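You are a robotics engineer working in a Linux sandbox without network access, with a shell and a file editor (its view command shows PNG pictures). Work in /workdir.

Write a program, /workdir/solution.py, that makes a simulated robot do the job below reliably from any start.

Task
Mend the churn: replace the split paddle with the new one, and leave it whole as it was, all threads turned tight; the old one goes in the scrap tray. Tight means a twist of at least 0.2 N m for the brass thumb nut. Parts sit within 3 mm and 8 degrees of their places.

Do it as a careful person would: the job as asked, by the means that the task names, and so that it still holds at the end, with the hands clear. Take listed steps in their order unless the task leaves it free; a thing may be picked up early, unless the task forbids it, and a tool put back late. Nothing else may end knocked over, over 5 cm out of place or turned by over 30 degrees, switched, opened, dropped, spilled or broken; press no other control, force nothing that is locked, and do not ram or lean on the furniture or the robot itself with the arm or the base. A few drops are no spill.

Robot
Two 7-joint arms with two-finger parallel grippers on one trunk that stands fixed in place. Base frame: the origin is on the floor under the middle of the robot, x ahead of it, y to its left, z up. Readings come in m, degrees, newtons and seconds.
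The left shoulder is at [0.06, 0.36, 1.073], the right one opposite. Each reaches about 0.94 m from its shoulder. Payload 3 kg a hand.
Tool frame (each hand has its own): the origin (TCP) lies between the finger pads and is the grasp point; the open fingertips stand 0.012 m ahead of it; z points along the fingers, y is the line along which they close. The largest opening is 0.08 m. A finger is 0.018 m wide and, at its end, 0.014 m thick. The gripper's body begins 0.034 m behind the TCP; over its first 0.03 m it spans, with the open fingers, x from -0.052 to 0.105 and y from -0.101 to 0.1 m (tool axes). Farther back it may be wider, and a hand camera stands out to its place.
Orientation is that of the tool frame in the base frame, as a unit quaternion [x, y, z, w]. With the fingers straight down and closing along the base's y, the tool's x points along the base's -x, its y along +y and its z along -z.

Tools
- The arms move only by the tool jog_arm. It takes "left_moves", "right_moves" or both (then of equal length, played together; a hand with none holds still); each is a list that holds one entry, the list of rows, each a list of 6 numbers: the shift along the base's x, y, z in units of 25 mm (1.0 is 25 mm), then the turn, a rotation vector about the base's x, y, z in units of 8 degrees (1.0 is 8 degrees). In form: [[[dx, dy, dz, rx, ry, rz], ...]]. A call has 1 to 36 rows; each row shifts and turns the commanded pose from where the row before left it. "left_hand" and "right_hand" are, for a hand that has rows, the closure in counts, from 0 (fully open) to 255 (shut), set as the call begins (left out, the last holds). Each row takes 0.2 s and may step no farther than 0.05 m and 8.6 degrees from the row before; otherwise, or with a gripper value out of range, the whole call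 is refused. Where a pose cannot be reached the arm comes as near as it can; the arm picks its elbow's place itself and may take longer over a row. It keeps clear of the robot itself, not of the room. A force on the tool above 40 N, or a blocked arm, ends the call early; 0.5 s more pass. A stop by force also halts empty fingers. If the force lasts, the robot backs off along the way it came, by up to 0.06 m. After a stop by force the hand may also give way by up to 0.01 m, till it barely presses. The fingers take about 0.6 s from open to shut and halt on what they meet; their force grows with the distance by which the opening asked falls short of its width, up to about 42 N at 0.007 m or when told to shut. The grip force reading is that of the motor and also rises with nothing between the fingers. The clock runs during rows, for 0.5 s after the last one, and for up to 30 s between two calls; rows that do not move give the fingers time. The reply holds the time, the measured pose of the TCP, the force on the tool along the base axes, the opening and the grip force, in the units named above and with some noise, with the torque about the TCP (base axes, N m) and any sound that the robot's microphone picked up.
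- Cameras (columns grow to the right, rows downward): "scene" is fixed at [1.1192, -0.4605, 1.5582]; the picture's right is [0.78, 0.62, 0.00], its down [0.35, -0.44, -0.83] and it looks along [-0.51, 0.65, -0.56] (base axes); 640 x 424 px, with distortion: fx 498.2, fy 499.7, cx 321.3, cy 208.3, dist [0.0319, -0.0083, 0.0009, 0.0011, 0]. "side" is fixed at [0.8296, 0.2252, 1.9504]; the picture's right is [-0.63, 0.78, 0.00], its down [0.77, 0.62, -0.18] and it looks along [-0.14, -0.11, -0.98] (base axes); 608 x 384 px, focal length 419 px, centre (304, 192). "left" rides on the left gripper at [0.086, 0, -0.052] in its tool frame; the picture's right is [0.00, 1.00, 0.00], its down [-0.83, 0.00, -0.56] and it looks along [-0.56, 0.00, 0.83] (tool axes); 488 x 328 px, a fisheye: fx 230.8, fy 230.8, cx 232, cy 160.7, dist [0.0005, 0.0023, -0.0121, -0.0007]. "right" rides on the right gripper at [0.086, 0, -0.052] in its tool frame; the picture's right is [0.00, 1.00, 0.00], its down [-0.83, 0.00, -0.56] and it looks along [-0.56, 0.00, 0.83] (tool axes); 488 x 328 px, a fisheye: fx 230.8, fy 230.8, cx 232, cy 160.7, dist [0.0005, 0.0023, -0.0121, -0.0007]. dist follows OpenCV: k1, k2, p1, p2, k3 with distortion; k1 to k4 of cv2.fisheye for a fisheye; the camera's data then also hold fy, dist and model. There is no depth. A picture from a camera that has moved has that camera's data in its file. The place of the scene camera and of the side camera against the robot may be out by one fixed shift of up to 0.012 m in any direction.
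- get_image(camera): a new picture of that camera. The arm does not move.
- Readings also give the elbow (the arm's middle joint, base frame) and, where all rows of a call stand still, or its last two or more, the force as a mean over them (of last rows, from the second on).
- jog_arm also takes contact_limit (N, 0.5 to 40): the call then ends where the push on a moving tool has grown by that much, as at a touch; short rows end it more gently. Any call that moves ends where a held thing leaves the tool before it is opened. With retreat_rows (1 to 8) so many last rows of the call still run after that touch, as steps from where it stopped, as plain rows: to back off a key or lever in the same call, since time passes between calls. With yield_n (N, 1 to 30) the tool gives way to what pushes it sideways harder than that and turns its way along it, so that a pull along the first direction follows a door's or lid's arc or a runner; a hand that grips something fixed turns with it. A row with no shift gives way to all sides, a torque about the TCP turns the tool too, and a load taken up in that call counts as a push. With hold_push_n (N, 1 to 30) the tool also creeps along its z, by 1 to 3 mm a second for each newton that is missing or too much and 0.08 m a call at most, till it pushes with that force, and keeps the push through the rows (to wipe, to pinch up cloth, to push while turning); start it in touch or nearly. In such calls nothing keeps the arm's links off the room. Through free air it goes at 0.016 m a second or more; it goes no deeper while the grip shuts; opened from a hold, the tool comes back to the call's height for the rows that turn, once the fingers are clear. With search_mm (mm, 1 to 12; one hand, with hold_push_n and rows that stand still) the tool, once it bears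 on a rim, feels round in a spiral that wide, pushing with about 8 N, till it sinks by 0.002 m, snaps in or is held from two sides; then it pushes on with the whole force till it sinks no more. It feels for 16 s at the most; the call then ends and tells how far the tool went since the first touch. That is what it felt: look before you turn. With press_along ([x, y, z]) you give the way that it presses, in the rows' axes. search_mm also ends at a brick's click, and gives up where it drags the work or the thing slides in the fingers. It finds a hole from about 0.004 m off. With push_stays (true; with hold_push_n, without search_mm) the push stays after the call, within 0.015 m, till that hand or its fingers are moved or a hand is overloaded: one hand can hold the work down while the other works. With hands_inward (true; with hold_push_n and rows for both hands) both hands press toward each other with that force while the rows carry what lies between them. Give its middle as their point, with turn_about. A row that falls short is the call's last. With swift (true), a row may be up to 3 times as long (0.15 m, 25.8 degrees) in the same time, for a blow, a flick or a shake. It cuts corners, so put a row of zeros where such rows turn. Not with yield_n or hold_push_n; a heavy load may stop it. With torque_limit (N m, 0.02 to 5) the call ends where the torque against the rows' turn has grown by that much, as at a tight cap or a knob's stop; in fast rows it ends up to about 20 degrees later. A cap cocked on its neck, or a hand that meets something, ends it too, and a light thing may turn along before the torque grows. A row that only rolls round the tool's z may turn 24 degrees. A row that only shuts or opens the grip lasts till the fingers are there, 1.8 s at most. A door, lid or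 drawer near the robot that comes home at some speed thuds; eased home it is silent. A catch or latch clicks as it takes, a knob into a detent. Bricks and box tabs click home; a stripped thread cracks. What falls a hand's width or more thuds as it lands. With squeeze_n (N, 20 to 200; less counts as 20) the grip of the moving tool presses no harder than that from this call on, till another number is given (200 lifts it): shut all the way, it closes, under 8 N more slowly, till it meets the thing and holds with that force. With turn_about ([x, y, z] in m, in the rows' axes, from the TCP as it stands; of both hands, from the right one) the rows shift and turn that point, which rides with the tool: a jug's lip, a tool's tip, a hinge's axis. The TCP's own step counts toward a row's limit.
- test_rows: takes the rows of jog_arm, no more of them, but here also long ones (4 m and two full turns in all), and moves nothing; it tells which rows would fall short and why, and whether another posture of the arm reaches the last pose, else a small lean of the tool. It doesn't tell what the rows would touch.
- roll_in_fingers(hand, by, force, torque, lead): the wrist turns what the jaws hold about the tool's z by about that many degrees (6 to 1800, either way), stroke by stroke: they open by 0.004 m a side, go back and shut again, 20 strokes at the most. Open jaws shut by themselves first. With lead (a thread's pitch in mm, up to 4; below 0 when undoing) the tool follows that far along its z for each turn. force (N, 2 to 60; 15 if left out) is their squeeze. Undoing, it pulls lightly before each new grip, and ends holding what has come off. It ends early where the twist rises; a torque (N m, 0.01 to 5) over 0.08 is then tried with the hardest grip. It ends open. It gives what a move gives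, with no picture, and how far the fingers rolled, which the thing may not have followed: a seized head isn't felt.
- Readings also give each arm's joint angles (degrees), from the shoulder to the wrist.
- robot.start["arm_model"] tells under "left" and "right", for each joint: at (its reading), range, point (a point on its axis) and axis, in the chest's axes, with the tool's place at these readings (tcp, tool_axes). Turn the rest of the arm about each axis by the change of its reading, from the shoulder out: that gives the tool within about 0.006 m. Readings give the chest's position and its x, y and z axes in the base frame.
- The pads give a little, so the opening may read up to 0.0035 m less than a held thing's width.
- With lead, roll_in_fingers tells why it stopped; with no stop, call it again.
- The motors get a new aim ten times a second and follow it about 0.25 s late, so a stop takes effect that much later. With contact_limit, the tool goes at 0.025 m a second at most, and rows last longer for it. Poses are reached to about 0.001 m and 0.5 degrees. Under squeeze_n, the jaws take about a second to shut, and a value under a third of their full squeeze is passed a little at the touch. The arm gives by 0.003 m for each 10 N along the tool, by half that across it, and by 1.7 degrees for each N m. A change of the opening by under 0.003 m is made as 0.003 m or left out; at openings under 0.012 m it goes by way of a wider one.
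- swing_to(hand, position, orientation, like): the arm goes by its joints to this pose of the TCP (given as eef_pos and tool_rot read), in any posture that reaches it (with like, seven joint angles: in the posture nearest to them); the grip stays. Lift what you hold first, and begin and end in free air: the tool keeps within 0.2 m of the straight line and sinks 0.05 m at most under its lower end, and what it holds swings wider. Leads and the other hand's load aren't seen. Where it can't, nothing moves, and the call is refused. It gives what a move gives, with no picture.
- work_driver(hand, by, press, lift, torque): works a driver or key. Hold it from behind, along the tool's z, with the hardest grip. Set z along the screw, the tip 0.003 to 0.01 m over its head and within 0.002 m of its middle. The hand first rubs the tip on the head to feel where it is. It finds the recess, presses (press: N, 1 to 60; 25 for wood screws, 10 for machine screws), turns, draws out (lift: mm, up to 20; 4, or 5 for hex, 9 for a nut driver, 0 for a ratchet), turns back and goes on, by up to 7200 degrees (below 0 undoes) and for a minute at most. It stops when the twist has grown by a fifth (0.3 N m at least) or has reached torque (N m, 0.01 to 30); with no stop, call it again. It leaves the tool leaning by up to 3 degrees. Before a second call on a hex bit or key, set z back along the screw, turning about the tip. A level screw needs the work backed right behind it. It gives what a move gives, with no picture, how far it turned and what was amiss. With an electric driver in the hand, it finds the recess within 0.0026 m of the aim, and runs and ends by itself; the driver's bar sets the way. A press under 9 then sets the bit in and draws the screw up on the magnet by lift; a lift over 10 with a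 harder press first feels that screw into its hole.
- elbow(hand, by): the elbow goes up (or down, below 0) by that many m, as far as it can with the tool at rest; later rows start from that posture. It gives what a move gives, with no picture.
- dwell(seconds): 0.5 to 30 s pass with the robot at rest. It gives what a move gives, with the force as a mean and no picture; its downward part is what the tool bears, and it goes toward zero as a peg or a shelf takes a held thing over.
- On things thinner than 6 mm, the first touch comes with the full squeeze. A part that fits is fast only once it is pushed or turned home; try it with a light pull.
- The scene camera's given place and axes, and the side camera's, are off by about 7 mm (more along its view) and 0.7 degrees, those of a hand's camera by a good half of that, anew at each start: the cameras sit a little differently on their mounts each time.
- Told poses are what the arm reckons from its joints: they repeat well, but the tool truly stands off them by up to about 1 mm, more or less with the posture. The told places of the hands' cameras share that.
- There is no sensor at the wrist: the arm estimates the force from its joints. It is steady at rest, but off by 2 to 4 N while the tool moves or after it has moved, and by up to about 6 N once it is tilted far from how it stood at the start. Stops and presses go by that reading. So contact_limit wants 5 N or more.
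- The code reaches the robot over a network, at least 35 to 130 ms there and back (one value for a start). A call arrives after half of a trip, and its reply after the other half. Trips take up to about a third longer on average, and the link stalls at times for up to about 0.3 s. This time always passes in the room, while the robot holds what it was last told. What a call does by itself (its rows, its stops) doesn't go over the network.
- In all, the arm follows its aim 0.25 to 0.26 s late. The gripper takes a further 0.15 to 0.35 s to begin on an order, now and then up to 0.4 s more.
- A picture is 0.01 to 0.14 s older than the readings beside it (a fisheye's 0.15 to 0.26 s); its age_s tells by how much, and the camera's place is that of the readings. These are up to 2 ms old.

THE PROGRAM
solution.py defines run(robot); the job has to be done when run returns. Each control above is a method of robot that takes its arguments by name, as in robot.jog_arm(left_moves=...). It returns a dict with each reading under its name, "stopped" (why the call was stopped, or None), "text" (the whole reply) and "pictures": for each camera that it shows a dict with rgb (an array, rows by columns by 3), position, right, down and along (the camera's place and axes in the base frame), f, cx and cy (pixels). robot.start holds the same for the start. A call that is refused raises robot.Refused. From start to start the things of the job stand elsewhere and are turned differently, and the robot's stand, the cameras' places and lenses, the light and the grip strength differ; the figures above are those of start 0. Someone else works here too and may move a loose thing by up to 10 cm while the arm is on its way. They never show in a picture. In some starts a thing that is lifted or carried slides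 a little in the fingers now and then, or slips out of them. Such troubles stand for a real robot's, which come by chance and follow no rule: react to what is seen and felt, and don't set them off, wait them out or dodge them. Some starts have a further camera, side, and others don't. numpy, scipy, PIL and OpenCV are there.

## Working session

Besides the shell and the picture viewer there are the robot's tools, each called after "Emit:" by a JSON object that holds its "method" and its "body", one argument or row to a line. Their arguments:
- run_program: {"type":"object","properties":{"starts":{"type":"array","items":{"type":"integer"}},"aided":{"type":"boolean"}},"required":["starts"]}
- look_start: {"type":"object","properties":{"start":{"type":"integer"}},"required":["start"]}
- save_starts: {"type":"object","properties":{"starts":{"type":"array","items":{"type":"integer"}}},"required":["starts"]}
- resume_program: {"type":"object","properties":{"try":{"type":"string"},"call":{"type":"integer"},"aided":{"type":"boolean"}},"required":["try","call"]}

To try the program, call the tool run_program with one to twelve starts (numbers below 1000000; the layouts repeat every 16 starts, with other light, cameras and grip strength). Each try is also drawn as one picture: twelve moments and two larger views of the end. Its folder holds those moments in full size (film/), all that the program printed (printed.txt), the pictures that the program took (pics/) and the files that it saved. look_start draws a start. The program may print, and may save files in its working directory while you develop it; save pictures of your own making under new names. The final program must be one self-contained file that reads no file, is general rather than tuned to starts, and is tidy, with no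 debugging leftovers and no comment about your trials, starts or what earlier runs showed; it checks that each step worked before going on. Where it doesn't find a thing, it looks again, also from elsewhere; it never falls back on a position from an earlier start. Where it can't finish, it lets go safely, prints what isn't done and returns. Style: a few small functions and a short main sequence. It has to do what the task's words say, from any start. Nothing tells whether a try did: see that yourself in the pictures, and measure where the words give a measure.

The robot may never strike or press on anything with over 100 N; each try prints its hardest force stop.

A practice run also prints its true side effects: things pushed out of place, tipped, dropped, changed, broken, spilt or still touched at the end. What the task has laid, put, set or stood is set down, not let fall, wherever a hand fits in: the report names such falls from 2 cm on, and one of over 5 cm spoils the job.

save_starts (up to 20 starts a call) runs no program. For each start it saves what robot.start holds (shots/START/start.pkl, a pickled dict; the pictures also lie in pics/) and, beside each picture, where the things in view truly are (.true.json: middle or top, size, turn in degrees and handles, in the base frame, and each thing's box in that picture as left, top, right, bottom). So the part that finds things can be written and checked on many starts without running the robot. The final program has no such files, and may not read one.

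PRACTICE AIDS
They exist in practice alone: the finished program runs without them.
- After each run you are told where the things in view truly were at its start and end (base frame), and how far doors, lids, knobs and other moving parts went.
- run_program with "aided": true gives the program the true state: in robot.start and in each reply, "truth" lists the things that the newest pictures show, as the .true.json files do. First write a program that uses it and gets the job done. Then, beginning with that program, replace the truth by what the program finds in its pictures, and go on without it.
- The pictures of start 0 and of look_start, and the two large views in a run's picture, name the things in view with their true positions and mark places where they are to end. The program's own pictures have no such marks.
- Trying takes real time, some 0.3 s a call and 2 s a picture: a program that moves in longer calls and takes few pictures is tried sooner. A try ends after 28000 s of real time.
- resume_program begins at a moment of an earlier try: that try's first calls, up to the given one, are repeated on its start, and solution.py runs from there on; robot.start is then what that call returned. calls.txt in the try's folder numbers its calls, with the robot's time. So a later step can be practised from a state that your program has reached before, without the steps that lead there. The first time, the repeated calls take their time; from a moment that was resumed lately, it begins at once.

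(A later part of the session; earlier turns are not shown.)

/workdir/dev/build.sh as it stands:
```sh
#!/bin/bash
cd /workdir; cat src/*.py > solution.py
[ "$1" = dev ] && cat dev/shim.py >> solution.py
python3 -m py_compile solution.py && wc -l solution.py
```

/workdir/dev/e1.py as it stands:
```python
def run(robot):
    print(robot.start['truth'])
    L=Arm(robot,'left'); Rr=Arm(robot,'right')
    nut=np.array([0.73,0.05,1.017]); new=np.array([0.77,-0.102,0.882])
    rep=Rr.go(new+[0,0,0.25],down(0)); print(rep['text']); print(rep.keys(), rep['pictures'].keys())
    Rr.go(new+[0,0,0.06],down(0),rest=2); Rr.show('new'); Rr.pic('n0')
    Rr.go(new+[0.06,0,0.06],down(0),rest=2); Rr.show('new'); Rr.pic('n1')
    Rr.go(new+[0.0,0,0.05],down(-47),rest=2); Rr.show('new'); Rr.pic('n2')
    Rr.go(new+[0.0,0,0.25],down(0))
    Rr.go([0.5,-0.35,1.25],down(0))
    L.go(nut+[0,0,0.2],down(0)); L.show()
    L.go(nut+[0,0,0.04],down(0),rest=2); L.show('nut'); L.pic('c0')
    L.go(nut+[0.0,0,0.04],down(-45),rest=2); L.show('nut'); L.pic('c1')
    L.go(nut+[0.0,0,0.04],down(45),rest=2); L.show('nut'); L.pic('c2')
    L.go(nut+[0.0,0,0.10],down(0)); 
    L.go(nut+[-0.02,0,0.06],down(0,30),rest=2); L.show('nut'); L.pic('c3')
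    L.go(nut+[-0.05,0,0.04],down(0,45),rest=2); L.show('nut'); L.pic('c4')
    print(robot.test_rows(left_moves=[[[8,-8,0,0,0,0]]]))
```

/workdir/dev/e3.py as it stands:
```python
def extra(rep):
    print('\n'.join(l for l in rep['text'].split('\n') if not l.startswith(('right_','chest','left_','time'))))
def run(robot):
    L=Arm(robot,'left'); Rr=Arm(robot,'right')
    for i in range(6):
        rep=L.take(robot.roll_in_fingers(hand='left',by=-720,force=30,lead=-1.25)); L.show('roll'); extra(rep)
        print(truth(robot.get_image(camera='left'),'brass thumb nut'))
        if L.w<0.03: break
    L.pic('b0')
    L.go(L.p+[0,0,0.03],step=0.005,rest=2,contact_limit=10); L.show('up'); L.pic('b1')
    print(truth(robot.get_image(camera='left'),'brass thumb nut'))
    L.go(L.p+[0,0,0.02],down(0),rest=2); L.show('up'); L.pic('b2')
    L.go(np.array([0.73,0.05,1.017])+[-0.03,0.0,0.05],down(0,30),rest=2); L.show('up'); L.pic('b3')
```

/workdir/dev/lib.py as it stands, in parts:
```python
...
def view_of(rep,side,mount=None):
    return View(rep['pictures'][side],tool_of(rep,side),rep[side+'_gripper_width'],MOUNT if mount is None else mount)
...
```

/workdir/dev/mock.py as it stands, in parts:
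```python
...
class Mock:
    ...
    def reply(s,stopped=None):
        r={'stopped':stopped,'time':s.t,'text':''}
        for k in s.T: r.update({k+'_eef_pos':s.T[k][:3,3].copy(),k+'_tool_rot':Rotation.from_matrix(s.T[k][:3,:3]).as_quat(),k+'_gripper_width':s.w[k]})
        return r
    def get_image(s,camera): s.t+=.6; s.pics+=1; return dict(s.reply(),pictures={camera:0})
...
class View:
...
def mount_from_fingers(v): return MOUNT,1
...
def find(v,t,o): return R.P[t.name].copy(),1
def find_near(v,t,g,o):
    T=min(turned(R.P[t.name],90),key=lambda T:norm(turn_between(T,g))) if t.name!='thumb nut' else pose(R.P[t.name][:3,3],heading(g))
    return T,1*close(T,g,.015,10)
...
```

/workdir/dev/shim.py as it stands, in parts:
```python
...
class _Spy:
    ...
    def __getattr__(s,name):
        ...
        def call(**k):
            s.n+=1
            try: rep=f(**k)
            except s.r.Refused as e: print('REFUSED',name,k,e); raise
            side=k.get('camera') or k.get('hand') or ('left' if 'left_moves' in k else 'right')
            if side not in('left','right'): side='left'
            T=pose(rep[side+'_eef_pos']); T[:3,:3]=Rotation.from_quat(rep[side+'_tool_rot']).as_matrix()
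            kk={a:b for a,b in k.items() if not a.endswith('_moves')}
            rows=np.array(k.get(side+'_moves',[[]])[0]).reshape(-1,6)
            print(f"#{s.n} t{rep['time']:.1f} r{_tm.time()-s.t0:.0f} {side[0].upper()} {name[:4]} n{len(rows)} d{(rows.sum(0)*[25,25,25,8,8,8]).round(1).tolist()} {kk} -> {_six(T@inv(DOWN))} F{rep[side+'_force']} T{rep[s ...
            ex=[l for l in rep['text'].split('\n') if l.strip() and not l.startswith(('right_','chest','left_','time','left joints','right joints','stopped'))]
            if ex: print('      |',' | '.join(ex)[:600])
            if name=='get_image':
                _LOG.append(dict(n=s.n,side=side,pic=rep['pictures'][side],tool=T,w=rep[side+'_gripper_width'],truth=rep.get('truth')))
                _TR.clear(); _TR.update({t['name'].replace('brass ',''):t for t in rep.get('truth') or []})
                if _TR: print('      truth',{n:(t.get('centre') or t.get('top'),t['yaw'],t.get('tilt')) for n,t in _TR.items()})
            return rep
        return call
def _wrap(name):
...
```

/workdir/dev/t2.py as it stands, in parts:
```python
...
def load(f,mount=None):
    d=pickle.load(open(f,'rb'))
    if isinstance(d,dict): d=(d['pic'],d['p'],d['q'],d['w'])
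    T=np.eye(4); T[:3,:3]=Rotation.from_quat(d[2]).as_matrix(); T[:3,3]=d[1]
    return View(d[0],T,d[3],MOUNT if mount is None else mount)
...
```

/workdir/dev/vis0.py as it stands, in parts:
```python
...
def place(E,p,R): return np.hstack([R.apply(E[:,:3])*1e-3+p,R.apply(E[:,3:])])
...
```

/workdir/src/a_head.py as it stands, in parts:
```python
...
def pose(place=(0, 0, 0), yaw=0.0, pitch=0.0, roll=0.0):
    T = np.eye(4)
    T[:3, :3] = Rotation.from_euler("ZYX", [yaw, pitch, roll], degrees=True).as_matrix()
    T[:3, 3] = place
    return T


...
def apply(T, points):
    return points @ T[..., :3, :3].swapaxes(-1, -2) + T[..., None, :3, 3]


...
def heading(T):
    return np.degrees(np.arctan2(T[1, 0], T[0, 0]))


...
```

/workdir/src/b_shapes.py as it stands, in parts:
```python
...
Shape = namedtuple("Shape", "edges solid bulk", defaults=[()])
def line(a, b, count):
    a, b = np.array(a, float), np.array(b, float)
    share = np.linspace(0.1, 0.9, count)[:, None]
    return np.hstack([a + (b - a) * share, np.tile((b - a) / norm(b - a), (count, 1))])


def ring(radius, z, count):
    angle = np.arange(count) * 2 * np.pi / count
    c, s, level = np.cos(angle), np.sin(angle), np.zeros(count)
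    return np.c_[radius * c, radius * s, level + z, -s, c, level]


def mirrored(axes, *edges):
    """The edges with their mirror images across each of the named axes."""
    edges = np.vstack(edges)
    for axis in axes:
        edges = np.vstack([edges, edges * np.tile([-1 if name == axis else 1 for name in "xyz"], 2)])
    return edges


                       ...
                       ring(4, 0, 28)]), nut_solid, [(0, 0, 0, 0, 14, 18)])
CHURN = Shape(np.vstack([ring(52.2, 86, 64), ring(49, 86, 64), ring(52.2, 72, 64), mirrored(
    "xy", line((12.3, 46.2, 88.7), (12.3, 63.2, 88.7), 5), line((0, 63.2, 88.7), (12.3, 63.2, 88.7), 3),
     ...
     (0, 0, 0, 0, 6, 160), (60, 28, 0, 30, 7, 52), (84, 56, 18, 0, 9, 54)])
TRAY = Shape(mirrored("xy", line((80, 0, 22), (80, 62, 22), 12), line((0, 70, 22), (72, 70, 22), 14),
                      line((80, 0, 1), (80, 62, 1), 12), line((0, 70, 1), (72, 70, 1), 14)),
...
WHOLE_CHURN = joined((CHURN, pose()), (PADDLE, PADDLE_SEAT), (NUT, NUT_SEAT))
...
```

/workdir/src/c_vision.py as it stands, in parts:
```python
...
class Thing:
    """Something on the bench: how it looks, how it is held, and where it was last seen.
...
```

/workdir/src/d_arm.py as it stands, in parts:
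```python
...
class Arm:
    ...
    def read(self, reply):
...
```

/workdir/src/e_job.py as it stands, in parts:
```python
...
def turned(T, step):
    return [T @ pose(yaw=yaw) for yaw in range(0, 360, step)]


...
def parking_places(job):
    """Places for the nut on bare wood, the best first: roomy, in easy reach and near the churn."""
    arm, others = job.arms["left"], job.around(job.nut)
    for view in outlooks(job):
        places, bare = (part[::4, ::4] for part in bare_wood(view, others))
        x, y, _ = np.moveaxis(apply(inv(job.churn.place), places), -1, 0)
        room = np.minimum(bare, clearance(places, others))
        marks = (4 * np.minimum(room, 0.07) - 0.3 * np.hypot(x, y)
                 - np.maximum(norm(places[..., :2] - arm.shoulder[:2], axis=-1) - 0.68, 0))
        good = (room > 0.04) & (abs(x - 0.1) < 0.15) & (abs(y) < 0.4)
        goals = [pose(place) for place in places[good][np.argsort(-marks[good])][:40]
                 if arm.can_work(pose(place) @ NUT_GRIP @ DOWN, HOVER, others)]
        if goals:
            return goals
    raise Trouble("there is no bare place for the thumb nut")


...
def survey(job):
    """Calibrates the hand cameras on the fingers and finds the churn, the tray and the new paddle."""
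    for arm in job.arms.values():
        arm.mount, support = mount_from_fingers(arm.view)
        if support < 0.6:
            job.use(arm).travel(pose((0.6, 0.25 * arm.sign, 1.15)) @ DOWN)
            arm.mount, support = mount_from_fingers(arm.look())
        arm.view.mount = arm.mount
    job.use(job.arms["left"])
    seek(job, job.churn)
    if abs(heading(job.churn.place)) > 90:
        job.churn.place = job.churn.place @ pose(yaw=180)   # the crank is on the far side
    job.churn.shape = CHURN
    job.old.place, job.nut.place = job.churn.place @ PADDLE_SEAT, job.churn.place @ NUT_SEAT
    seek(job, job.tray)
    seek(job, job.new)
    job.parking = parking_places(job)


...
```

Emit:
{"method": "run_program", "body": {
  "starts": [0,9],
  "aided": true
}}

```text
start 0: the program ran to its end; ended at 11 s after 3 calls; force stops 0; side effects: none; picture: runs/008_start0/film.png
truly, at the start (base frame, m): new paddle middle [0.77, -0.102, 0.882], turned -137.0 degrees; brass thumb nut middle [0.73, 0.05, 1.017], turned -90.0 degrees; split paddle middle [0.73, 0.05, 0.986], turned -90.0 degrees; scrap tray top [0.826, 0.339, 0.864], turned -118.0 degrees
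truly, at the end (base frame, m): new paddle middle [0.77, -0.102, 0.882], turned -137.0 degrees; brass thumb nut middle [0.73, 0.05, 1.017], turned -90.0 degrees; split paddle middle [0.73, 0.05, 0.986], turned -90.0 degrees; scrap tray top [0.826, 0.339, 0.864], turned -118.0 degrees; scrap tray middle [0.826, 0.339, 0.871], turned -118.0 degrees; keeper tray middle [0.835, 0.27, 0.723], slid to 0.0001 (shut 0.0, open 0.27); ripening tomato tray middle [0.835, -0.17, 0.723], slid to 0.0 (shut 0.0, open 0.27)
truly, parts that move: keeper tray slides from 0 (shut) to 270 (open) mm: 0.1 at the start, 0.1 to 0.1 on the way, 0.1 at the end; ripening tomato tray slides from 0 (shut) to 270 (open) mm: 0 at the start, 0 to 0 on the way, 0 at the end
===== survey
#1 t3.6 r8 R jog_ n12 d[-138.8, -269.3, -18.9, 0.1, -0.0, 0.0] {} -> [419.9, -420.0, 1250.0, 0.0, 0.0, 0.0] F[0.2, -1.3, 0.6] T[0.1, 0.02, -0.05] w0.08 q7 -2.4 
      find churn: [731.5, 49.9, 860.0, -0.7, 0.0, 0.0] support 0.65 cpu 0.7
      find scrap tray: [829.5, 340.8, 859.9, 61.9, 0.0, 0.0] support 0.87 cpu 0.8
      find new paddle: [771.6, -102.0, 860.0, 43.3, 0.0, 0.0] support 0.81 cpu 0.8
   places {'churn': [731.5, 49.9, 860.0, -0.7, 0.0, 0.0], 'scrap tray': [829.5, 340.8, 859.9, 61.9, 0.0, 0.0], 'split paddle': [731.5, 49.9, 964.0, -0.7, 0.0, 0.0], 'new paddle': [771.6, -102.0, 860.0, 43.3, 0.0, 0.0], 'thumb nut': [731.5, 49.9, 1008.0, -0.7, 0.0, 0.0]} mount [0.1, -0.9, -6.0, 0.0, 0.0, 0.0]
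===== measure_churn
#2 t10.8 r28 L jog_ n16 d[292.3, -230.5, -214.2, 0.0, 0.1, 0.1] {'left_hand': 108} -> [731.6, 50.1, 1064.3, -0.1, 0.0, -0.0] F[-0.3, 0.6, 1.3] T[-0.06, -0.01, 0.01] w0.046 q7 28.7 
Traceback (most recent call last):
  File "solution.py", line 971, in run
    try: _run(_Spy(robot))
         ~~~~^^^^^^^^^^^^^
  File "solution.py", line 913, in run
    left[0](job)
    ~~~~~~~^^^^^
  File "solution.py", line 962, in g
    print('=====',f.__name__); f(job)
                               ~^^^^^
  File "solution.py", line 812, in measure_churn
    churn, _ = find_near(arm.look(), whole, churn, ())
                         ~~~~~~~~^^
  File "solution.py", line 469, in look
    reply = self.read(self.robot.get_image(camera=self.side))
                      ~~~~~~~~~~~~~~~~~~~~^^^^^^^^^^^^^^^^^^
  File "solution.py", line 939, in call
    T=pose(rep[side+'_eef_pos']); T[:3,:3]=Rotation.from_quat(rep[side+'_tool_rot']).as_matrix()
           ~~~^^^^^^^^^^^^^^^^^
KeyError: 'left_eef_pos'

start 9: the program ran to its end; ended at 10 s after 3 calls; force stops 0; side effects: none; picture: runs/008_start9/film.png
truly, at the start (base frame, m): new paddle middle [0.851, -0.03, 0.882], turned -10.0 degrees; brass thumb nut middle [0.68, 0.05, 1.017], turned -90.0 degrees; split paddle middle [0.68, 0.05, 0.986], turned -90.0 degrees; scrap tray top [0.746, 0.23, 0.864], turned -96.0 degrees; scrap tray middle [0.746, 0.23, 0.871], turned -96.0 degrees
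truly, at the end (base frame, m): new paddle middle [0.851, -0.03, 0.882], turned -10.0 degrees; brass thumb nut middle [0.68, 0.05, 1.017], turned -90.0 degrees; split paddle middle [0.68, 0.05, 0.986], turned -90.0 degrees; scrap tray top [0.746, 0.23, 0.864], turned -96.0 degrees; scrap tray middle [0.746, 0.23, 0.871], turned -96.0 degrees; ripening tomato tray middle [0.785, -0.17, 0.723], slid to 0.0 (shut 0.0, open 0.27); keeper tray middle [0.785, 0.27, 0.723], slid to 0.0001 (shut 0.0, open 0.27)
truly, parts that move: ripening tomato tray slides from 0 (shut) to 270 (open) mm: 0 at the start, 0 to 0 on the way, 0 at the end; keeper tray slides from 0 (shut) to 270 (open) mm: 0.1 at the start, 0.1 to 0.1 on the way, 0.1 at the end
===== survey
#1 t3.7 r12 R jog_ n12 d[-51.7, -308.2, -37.6, 0.0, -0.1, 0.0] {} -> [420.3, -419.9, 1249.8, 0.0, 0.1, 0.1] F[-0.9, -0.4, 0.0] T[-0.07, -0.29, 0.06] w0.08 q7 -1.4 
      find churn: [681.3, 47.0, 860.0, 90.1, 0.0, 0.0] support 0.56 cpu 0.7
      find scrap tray: [749.6, 225.8, 859.9, 83.9, 0.0, 0.0] support 0.56 cpu 0.8
      find new paddle: [854.8, -35.3, 860.0, 79.1, 0.0, 0.0] support 0.74 cpu 0.7
   places {'churn': [681.3, 47.0, 860.0, -89.9, 0.0, 0.0], 'scrap tray': [749.6, 225.8, 859.9, 83.9, 0.0, 0.0], 'split paddle': [681.3, 47.0, 964.0, -89.9, 0.0, 0.0], 'new paddle': [854.8, -35.3, 860.0, 79.1, 0.0, 0.0], 'thumb nut': [681.3, 47.0, 1008.0, -89.9, 0.0, 0.0]} mount [-2.7, -0.5, 1.9, 0.1, 0.0, 0.0]
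===== measure_churn
#2 t9.8 r26 L jog_ n12 d[68.1, -211.8, -210.3, 0.0, -0.0, 0.0] {'left_hand': 108} -> [681.0, 47.2, 1063.8, 0.0, 0.0, 0.0] F[-0.7, -0.7, -0.5] T[0.23, -0.32, 0.08] w0.046 q7 29.0 
Traceback (most recent call last):
  File "solution.py", line 971, in run
    try: _run(_Spy(robot))
         ~~~~^^^^^^^^^^^^^
  File "solution.py", line 913, in run
    left[0](job)
    ~~~~~~~^^^^^
  File "solution.py", line 962, in g
    print('=====',f.__name__); f(job)
                               ~^^^^^
  File "solution.py", line 812, in measure_churn
    churn, _ = find_near(arm.look(), whole, churn, ())
                         ~~~~~~~~^^
  File "solution.py", line 469, in look
    reply = self.read(self.robot.get_image(camera=self.side))
                      ~~~~~~~~~~~~~~~~~~~~^^^^^^^^^^^^^^^^^^
  File "solution.py", line 939, in call
    T=pose(rep[side+'_eef_pos']); T[:3,:3]=Rotation.from_quat(rep[side+'_tool_rot']).as_matrix()
           ~~~^^^^^^^^^^^^^^^^^
KeyError: 'left_eef_pos'
```

```bash
cd /workdir; grep -n "get_image" -A3 dev/e1.py dev/e3.py dev/e4.py | head -40; cat runs/008_start0/calls.txt; ls -la --time-style=full-iso runs/008_start0 runs/008_start9 runs/008_start0/pics; cat runs/008_start0/pics/*1*left*.json | head -c 1500; wc -l src/*
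```

```text
dev/e3.py:7:        print(truth(robot.get_image(camera='left'),'brass thumb nut'))
dev/e3.py-8-        if L.w<0.03: break
dev/e3.py-9-    L.pic('b0')
dev/e3.py-10-    L.go(L.p+[0,0,0.03],step=0.005,rest=2,contact_limit=10); L.show('up'); L.pic('b1')
dev/e3.py:11:    print(truth(robot.get_image(camera='left'),'brass thumb nut'))
dev/e3.py-12-    L.go(L.p+[0,0,0.02],down(0),rest=2); L.show('up'); L.pic('b2')
dev/e3.py-13-    L.go(np.array([0.73,0.05,1.017])+[-0.03,0.0,0.05],down(0,30),rest=2); L.show('up'); L.pic('b3')
--
dev/e4.py:4:    rep=robot.get_image(camera='left')
dev/e4.py-5-    for n in names:
dev/e4.py-6-        t=truth(rep,n); print('   ',n,t and (t['centre'],t['yaw'],t['tilt']))
dev/e4.py-7-def run(robot):
1 3.6 s jog_arm
2 10.8 s jog_arm
3 10.9 s get_image
runs/008_start0:
total 2128
drwxr-xr-x  4 agent agent    4096 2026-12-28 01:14:11.658806424 +0000 .
drwxr-xr-x 10 agent agent    4096 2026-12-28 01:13:25.542804738 +0000 ..
-rw-r--r--  1 agent agent      52 1970-01-01 00:00:00.000000000 +0000 calls.txt
drwxr-xr-x  2 agent agent    4096 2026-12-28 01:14:11.642806423 +0000 film
-rw-r--r--  1 agent agent 1135413 1970-01-01 00:00:00.000000000 +0000 film.png
-rw-r--r--  1 agent agent  963180 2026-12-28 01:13:57.127340750 +0000 log.pkl
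drwxr-xr-x  2 agent agent    4096 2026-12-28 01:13:57.105191942 +0000 pics
-rw-r--r--  1 agent agent    1738 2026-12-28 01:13:57.118805892 +0000 printed.txt
-rw-r--r--  1 agent agent   45425 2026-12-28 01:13:25.550750312 +0000 solution.py

runs/008_start0/pics:
total 1464
drwxr-xr-x 2 agent agent   4096 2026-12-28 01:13:57.105191942 +0000 .
drwxr-xr-x 4 agent agent   4096 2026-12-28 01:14:11.658806424 +0000 ..
-rw-r--r-- 1 agent agent    273 1970-01-01 00:00:00.000000000 +0000 000_left.json
-rw-r--r-- 1 agent agent 217135 1970-01-01 00:00:00.000000000 +0000 000_left.png
-rw-r--r-- 1 agent agent    274 1970-01-01 00:00:00.000000000 +0000 000_right.json
-rw-r--r-- 1 agent agent 200501 1970-01-01 00:00:00.000000000 +0000 000_right.png
-rw-r--r-- 1 agent agent    276 1970-01-01 00:00:00.000000000 +0000 000_scene.json
-rw-r--r-- 1 agent agent 453247 1970-01-01 00:00:00.000000000 +0000 000_scene.png
-rw-r--r-- 1 agent agent    197 1970-01-01 00:00:00.000000000 +0000 000_side.json
-rw-r--r-- 1 agent agent 382416 1970-01-01 00:00:00.000000000 +0000 000_side.png
-rw-r--r-- 1 agent agent    274 1970-01-01 00:00:00.000000000 +0000 004_left.json
-rw-r--r-- 1 agent agent 207009 1970-01-01 00:00:00.000000000 +0000 004_left.png

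runs/008_start9:
total 2100
drwxr-xr-x  4 agent agent    4096 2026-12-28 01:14:06.490806235 +0000 .
drwxr-xr-x 10 agent agent    4096 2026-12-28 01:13:25.542804738 +0000 ..
-rw-r--r--  1 agent agent      50 1970-01-01 00:00:00.000000000 +0000 calls.txt
drwxr-xr-x  2 agent agent    4096 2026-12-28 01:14:06.474806234 +0000 film
-rw-r--r--  1 agent agent 1107810 1970-01-01 00:00:00.000000000 +0000 film.png
-rw-r--r--  1 agent agent  963304 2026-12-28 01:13:54.421474102 +0000 log.pkl
drwxr-xr-x  2 agent agent    4096 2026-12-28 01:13:54.406571622 +0000 pics
-rw-r--r--  1 agent agent    1740 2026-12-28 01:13:54.414805793 +0000 printed.txt
-rw-r--r--  1 agent agent   45425 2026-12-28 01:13:24.779559778 +0000 solution.py
   67 src/a_head.py
  115 src/b_shapes.py
  248 src/c_vision.py
  163 src/d_arm.py
  328 src/e_job.py
  921 totalcat: 'runs/008_start0/pics/*1*left*.json': No such file or directory
```

```bash
cd /workdir; python3 - <<'E'
p='src/b_shapes.py'; s=open(p).read()
old=s[s.index('CHURN = Shape('):s.index('TRAY = Shape(')]
new='''CRANK = np.vstack([line((64, 48.5, 45), (107, 48.5, 45), 12), line((64, 63.5, 45), (107, 63.5, 45), 12),
                   line((107, 50, 45), (107, 62, 45), 4), line((63, 5, 48), (63, 47, 48), 10)])
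CHURN = Shape(np.vstack([ring(52.2, 86, 64), ring(49, 86, 64), ring(52.2, 72, 64), CRANK, mirrored(
    "xy", line((12.3, 46.2, 88.7), (12.3, 63.2, 88.7), 5), line((0, 63.2, 88.7), (12.3, 63.2, 88.7), 3),
    line((0, 46.2, 88.7), (12.3, 46.2, 88.7), 3), line((50.3, 0, 10), (50.3, 75.1, 10), 12),
    line((0, 75.1, 10), (50.3, 75.1, 10), 8))]), churn_solid,
    [(0, 0, 50, 75, 0, 10), (0, 0, 35, 62, 0, 72), (0, 0, 0, 0, 53, 86), (0, 0, 13, 65, 0, 89),
     (0, 0, 0, 0, 6, 160), (60, 28, 0, 30, 7, 52), (84, 56, 18, 0, 9, 54)])
'''
s=s.replace(old,new); open(p,'w').write(s)
p='src/d_arm.py'; s=open(p).read()
s=s.replace('''        reply = self.read(self.robot.get_image(camera=self.side))
        self.view = View(reply["pictures"][self.side], self.tool, self.opening, self.mount)''','''        picture = self.robot.get_image(camera=self.side)["pictures"][self.side]
        self.view = View(picture, self.tool, self.opening, self.mount)''')
open(p,'w').write(s)
p='dev/shim.py'; s=open(p).read()
s=s.replace('''            T=pose(rep[side+'_eef_pos']); T[:3''','''            new=rep
            if side+'_eef_pos' not in rep:
                if s.n<5: print(list(rep),rep['text'])
                rep=dict(s.last,**rep)
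            else: s.last=rep
            T=pose(rep[side+'_eef_pos']); T[:3''')
s=s.replace("            return rep\n","            return new\n").replace("s.n=0;","s.n=0; s.last=r.start;")
open(p,'w').write(s)
E
cat > dev/t9.py <<'E'
exec(open('dev/lib.py').read())
C=Thing("churn", WHOLE_CHURN, darkness, 0.06, 0.07, range(0, 180, 20))
for i in range(16):
    s=pickle.load(open(f'shots/{i}/start.pkl','rb')); v=view_of(s,'left'); v.mount,_=mount_from_fingers(v)
    T,sup=find(v,C,())
    r=[find_near(v,C,U,()) for U in turned(T,90)]
    print(i,'%.2f'%sup,round(heading(T)),sorted([(round(heading(U)),round(float(q),2)) for U,q in r],key=lambda a:-a[1]))
E
python3 dev/t9.py
```

```text
0 0.65 -1 [(-1, 0.66), (179, 0.61), (-90, 0.54), (90, 0.52)]
1 0.73 0 [(0, 0.73), (180, 0.69), (-91, 0.63), (89, 0.61)]
2 0.74 -1 [(-1, 0.73), (179, 0.7), (-90, 0.65), (90, 0.61)]
3 0.74 0 [(-1, 0.76), (179, 0.72), (-90, 0.65), (89, 0.62)]
4 0.74 -1 [(-1, 0.75), (178, 0.67), (-92, 0.6), (89, 0.59)]
5 0.79 1 [(1, 0.79), (-180, 0.75), (-90, 0.65), (90, 0.62)]
6 0.78 -1 [(-1, 0.78), (179, 0.73), (-91, 0.64), (89, 0.62)]
7 0.76 0 [(0, 0.76), (-180, 0.71), (-91, 0.64), (89, 0.6)]
8 0.61 -2 [(1, 0.62), (-180, 0.59), (-91, 0.57), (88, 0.52)]
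9 0.68 0 [(0, 0.69), (-180, 0.66), (-89, 0.53), (90, 0.52)]
10 0.67 -2 [(-2, 0.67), (179, 0.64), (-91, 0.62), (89, 0.57)]
11 0.75 0 [(0, 0.77), (180, 0.75), (-90, 0.64), (90, 0.63)]
12 0.76 1 [(0, 0.76), (-180, 0.71), (-90, 0.68), (90, 0.66)]
13 0.68 0 [(0, 0.68), (-180, 0.65), (-90, 0.57), (90, 0.53)]
14 0.71 0 [(0, 0.71), (180, 0.67), (-91, 0.64), (89, 0.62)]
15 0.71 1 [(1, 0.7), (-180, 0.67), (-90, 0.63), (90, 0.6)]
```

```bash
cd /workdir; python3 - <<'E'
p='src/e_job.py'; s=open(p).read()
s=s.replace('''    if abs(heading(job.churn.place)) > 90:
        job.churn.place = job.churn.place @ pose(yaw=180)   # the crank is on the far side
''','''    fits = [find_near(job.arm.view, job.churn, T, ()) for T in turned(job.churn.place, 90) if T[0, 0] > -0.5]
    job.churn.place = max(fits, key=lambda fit: fit[1])[0]
''')
s=s.replace("x, y, _ = np.moveaxis(apply(inv(job.churn.place), places), -1, 0)","x, y, _ = np.moveaxis(places - job.churn.place[:3, 3], -1, 0)")
open(p,'w').write(s)
E
python3 dev/mock.py 2; dev/build.sh dev
```

```text
The churn is mended.
0 churn [0.73 0.05] rel [ 0.04  -0.152] ('right', 0) t 304 calls 143 pics 14 room 0.010 cpu 1.3 []
The churn is mended.
1 churn [0.73 0.15] rel [ 0.025 -0.125] ('right', 21) t 306 calls 143 pics 14 room 0.010 cpu 1.6 []
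980 solution.py
```

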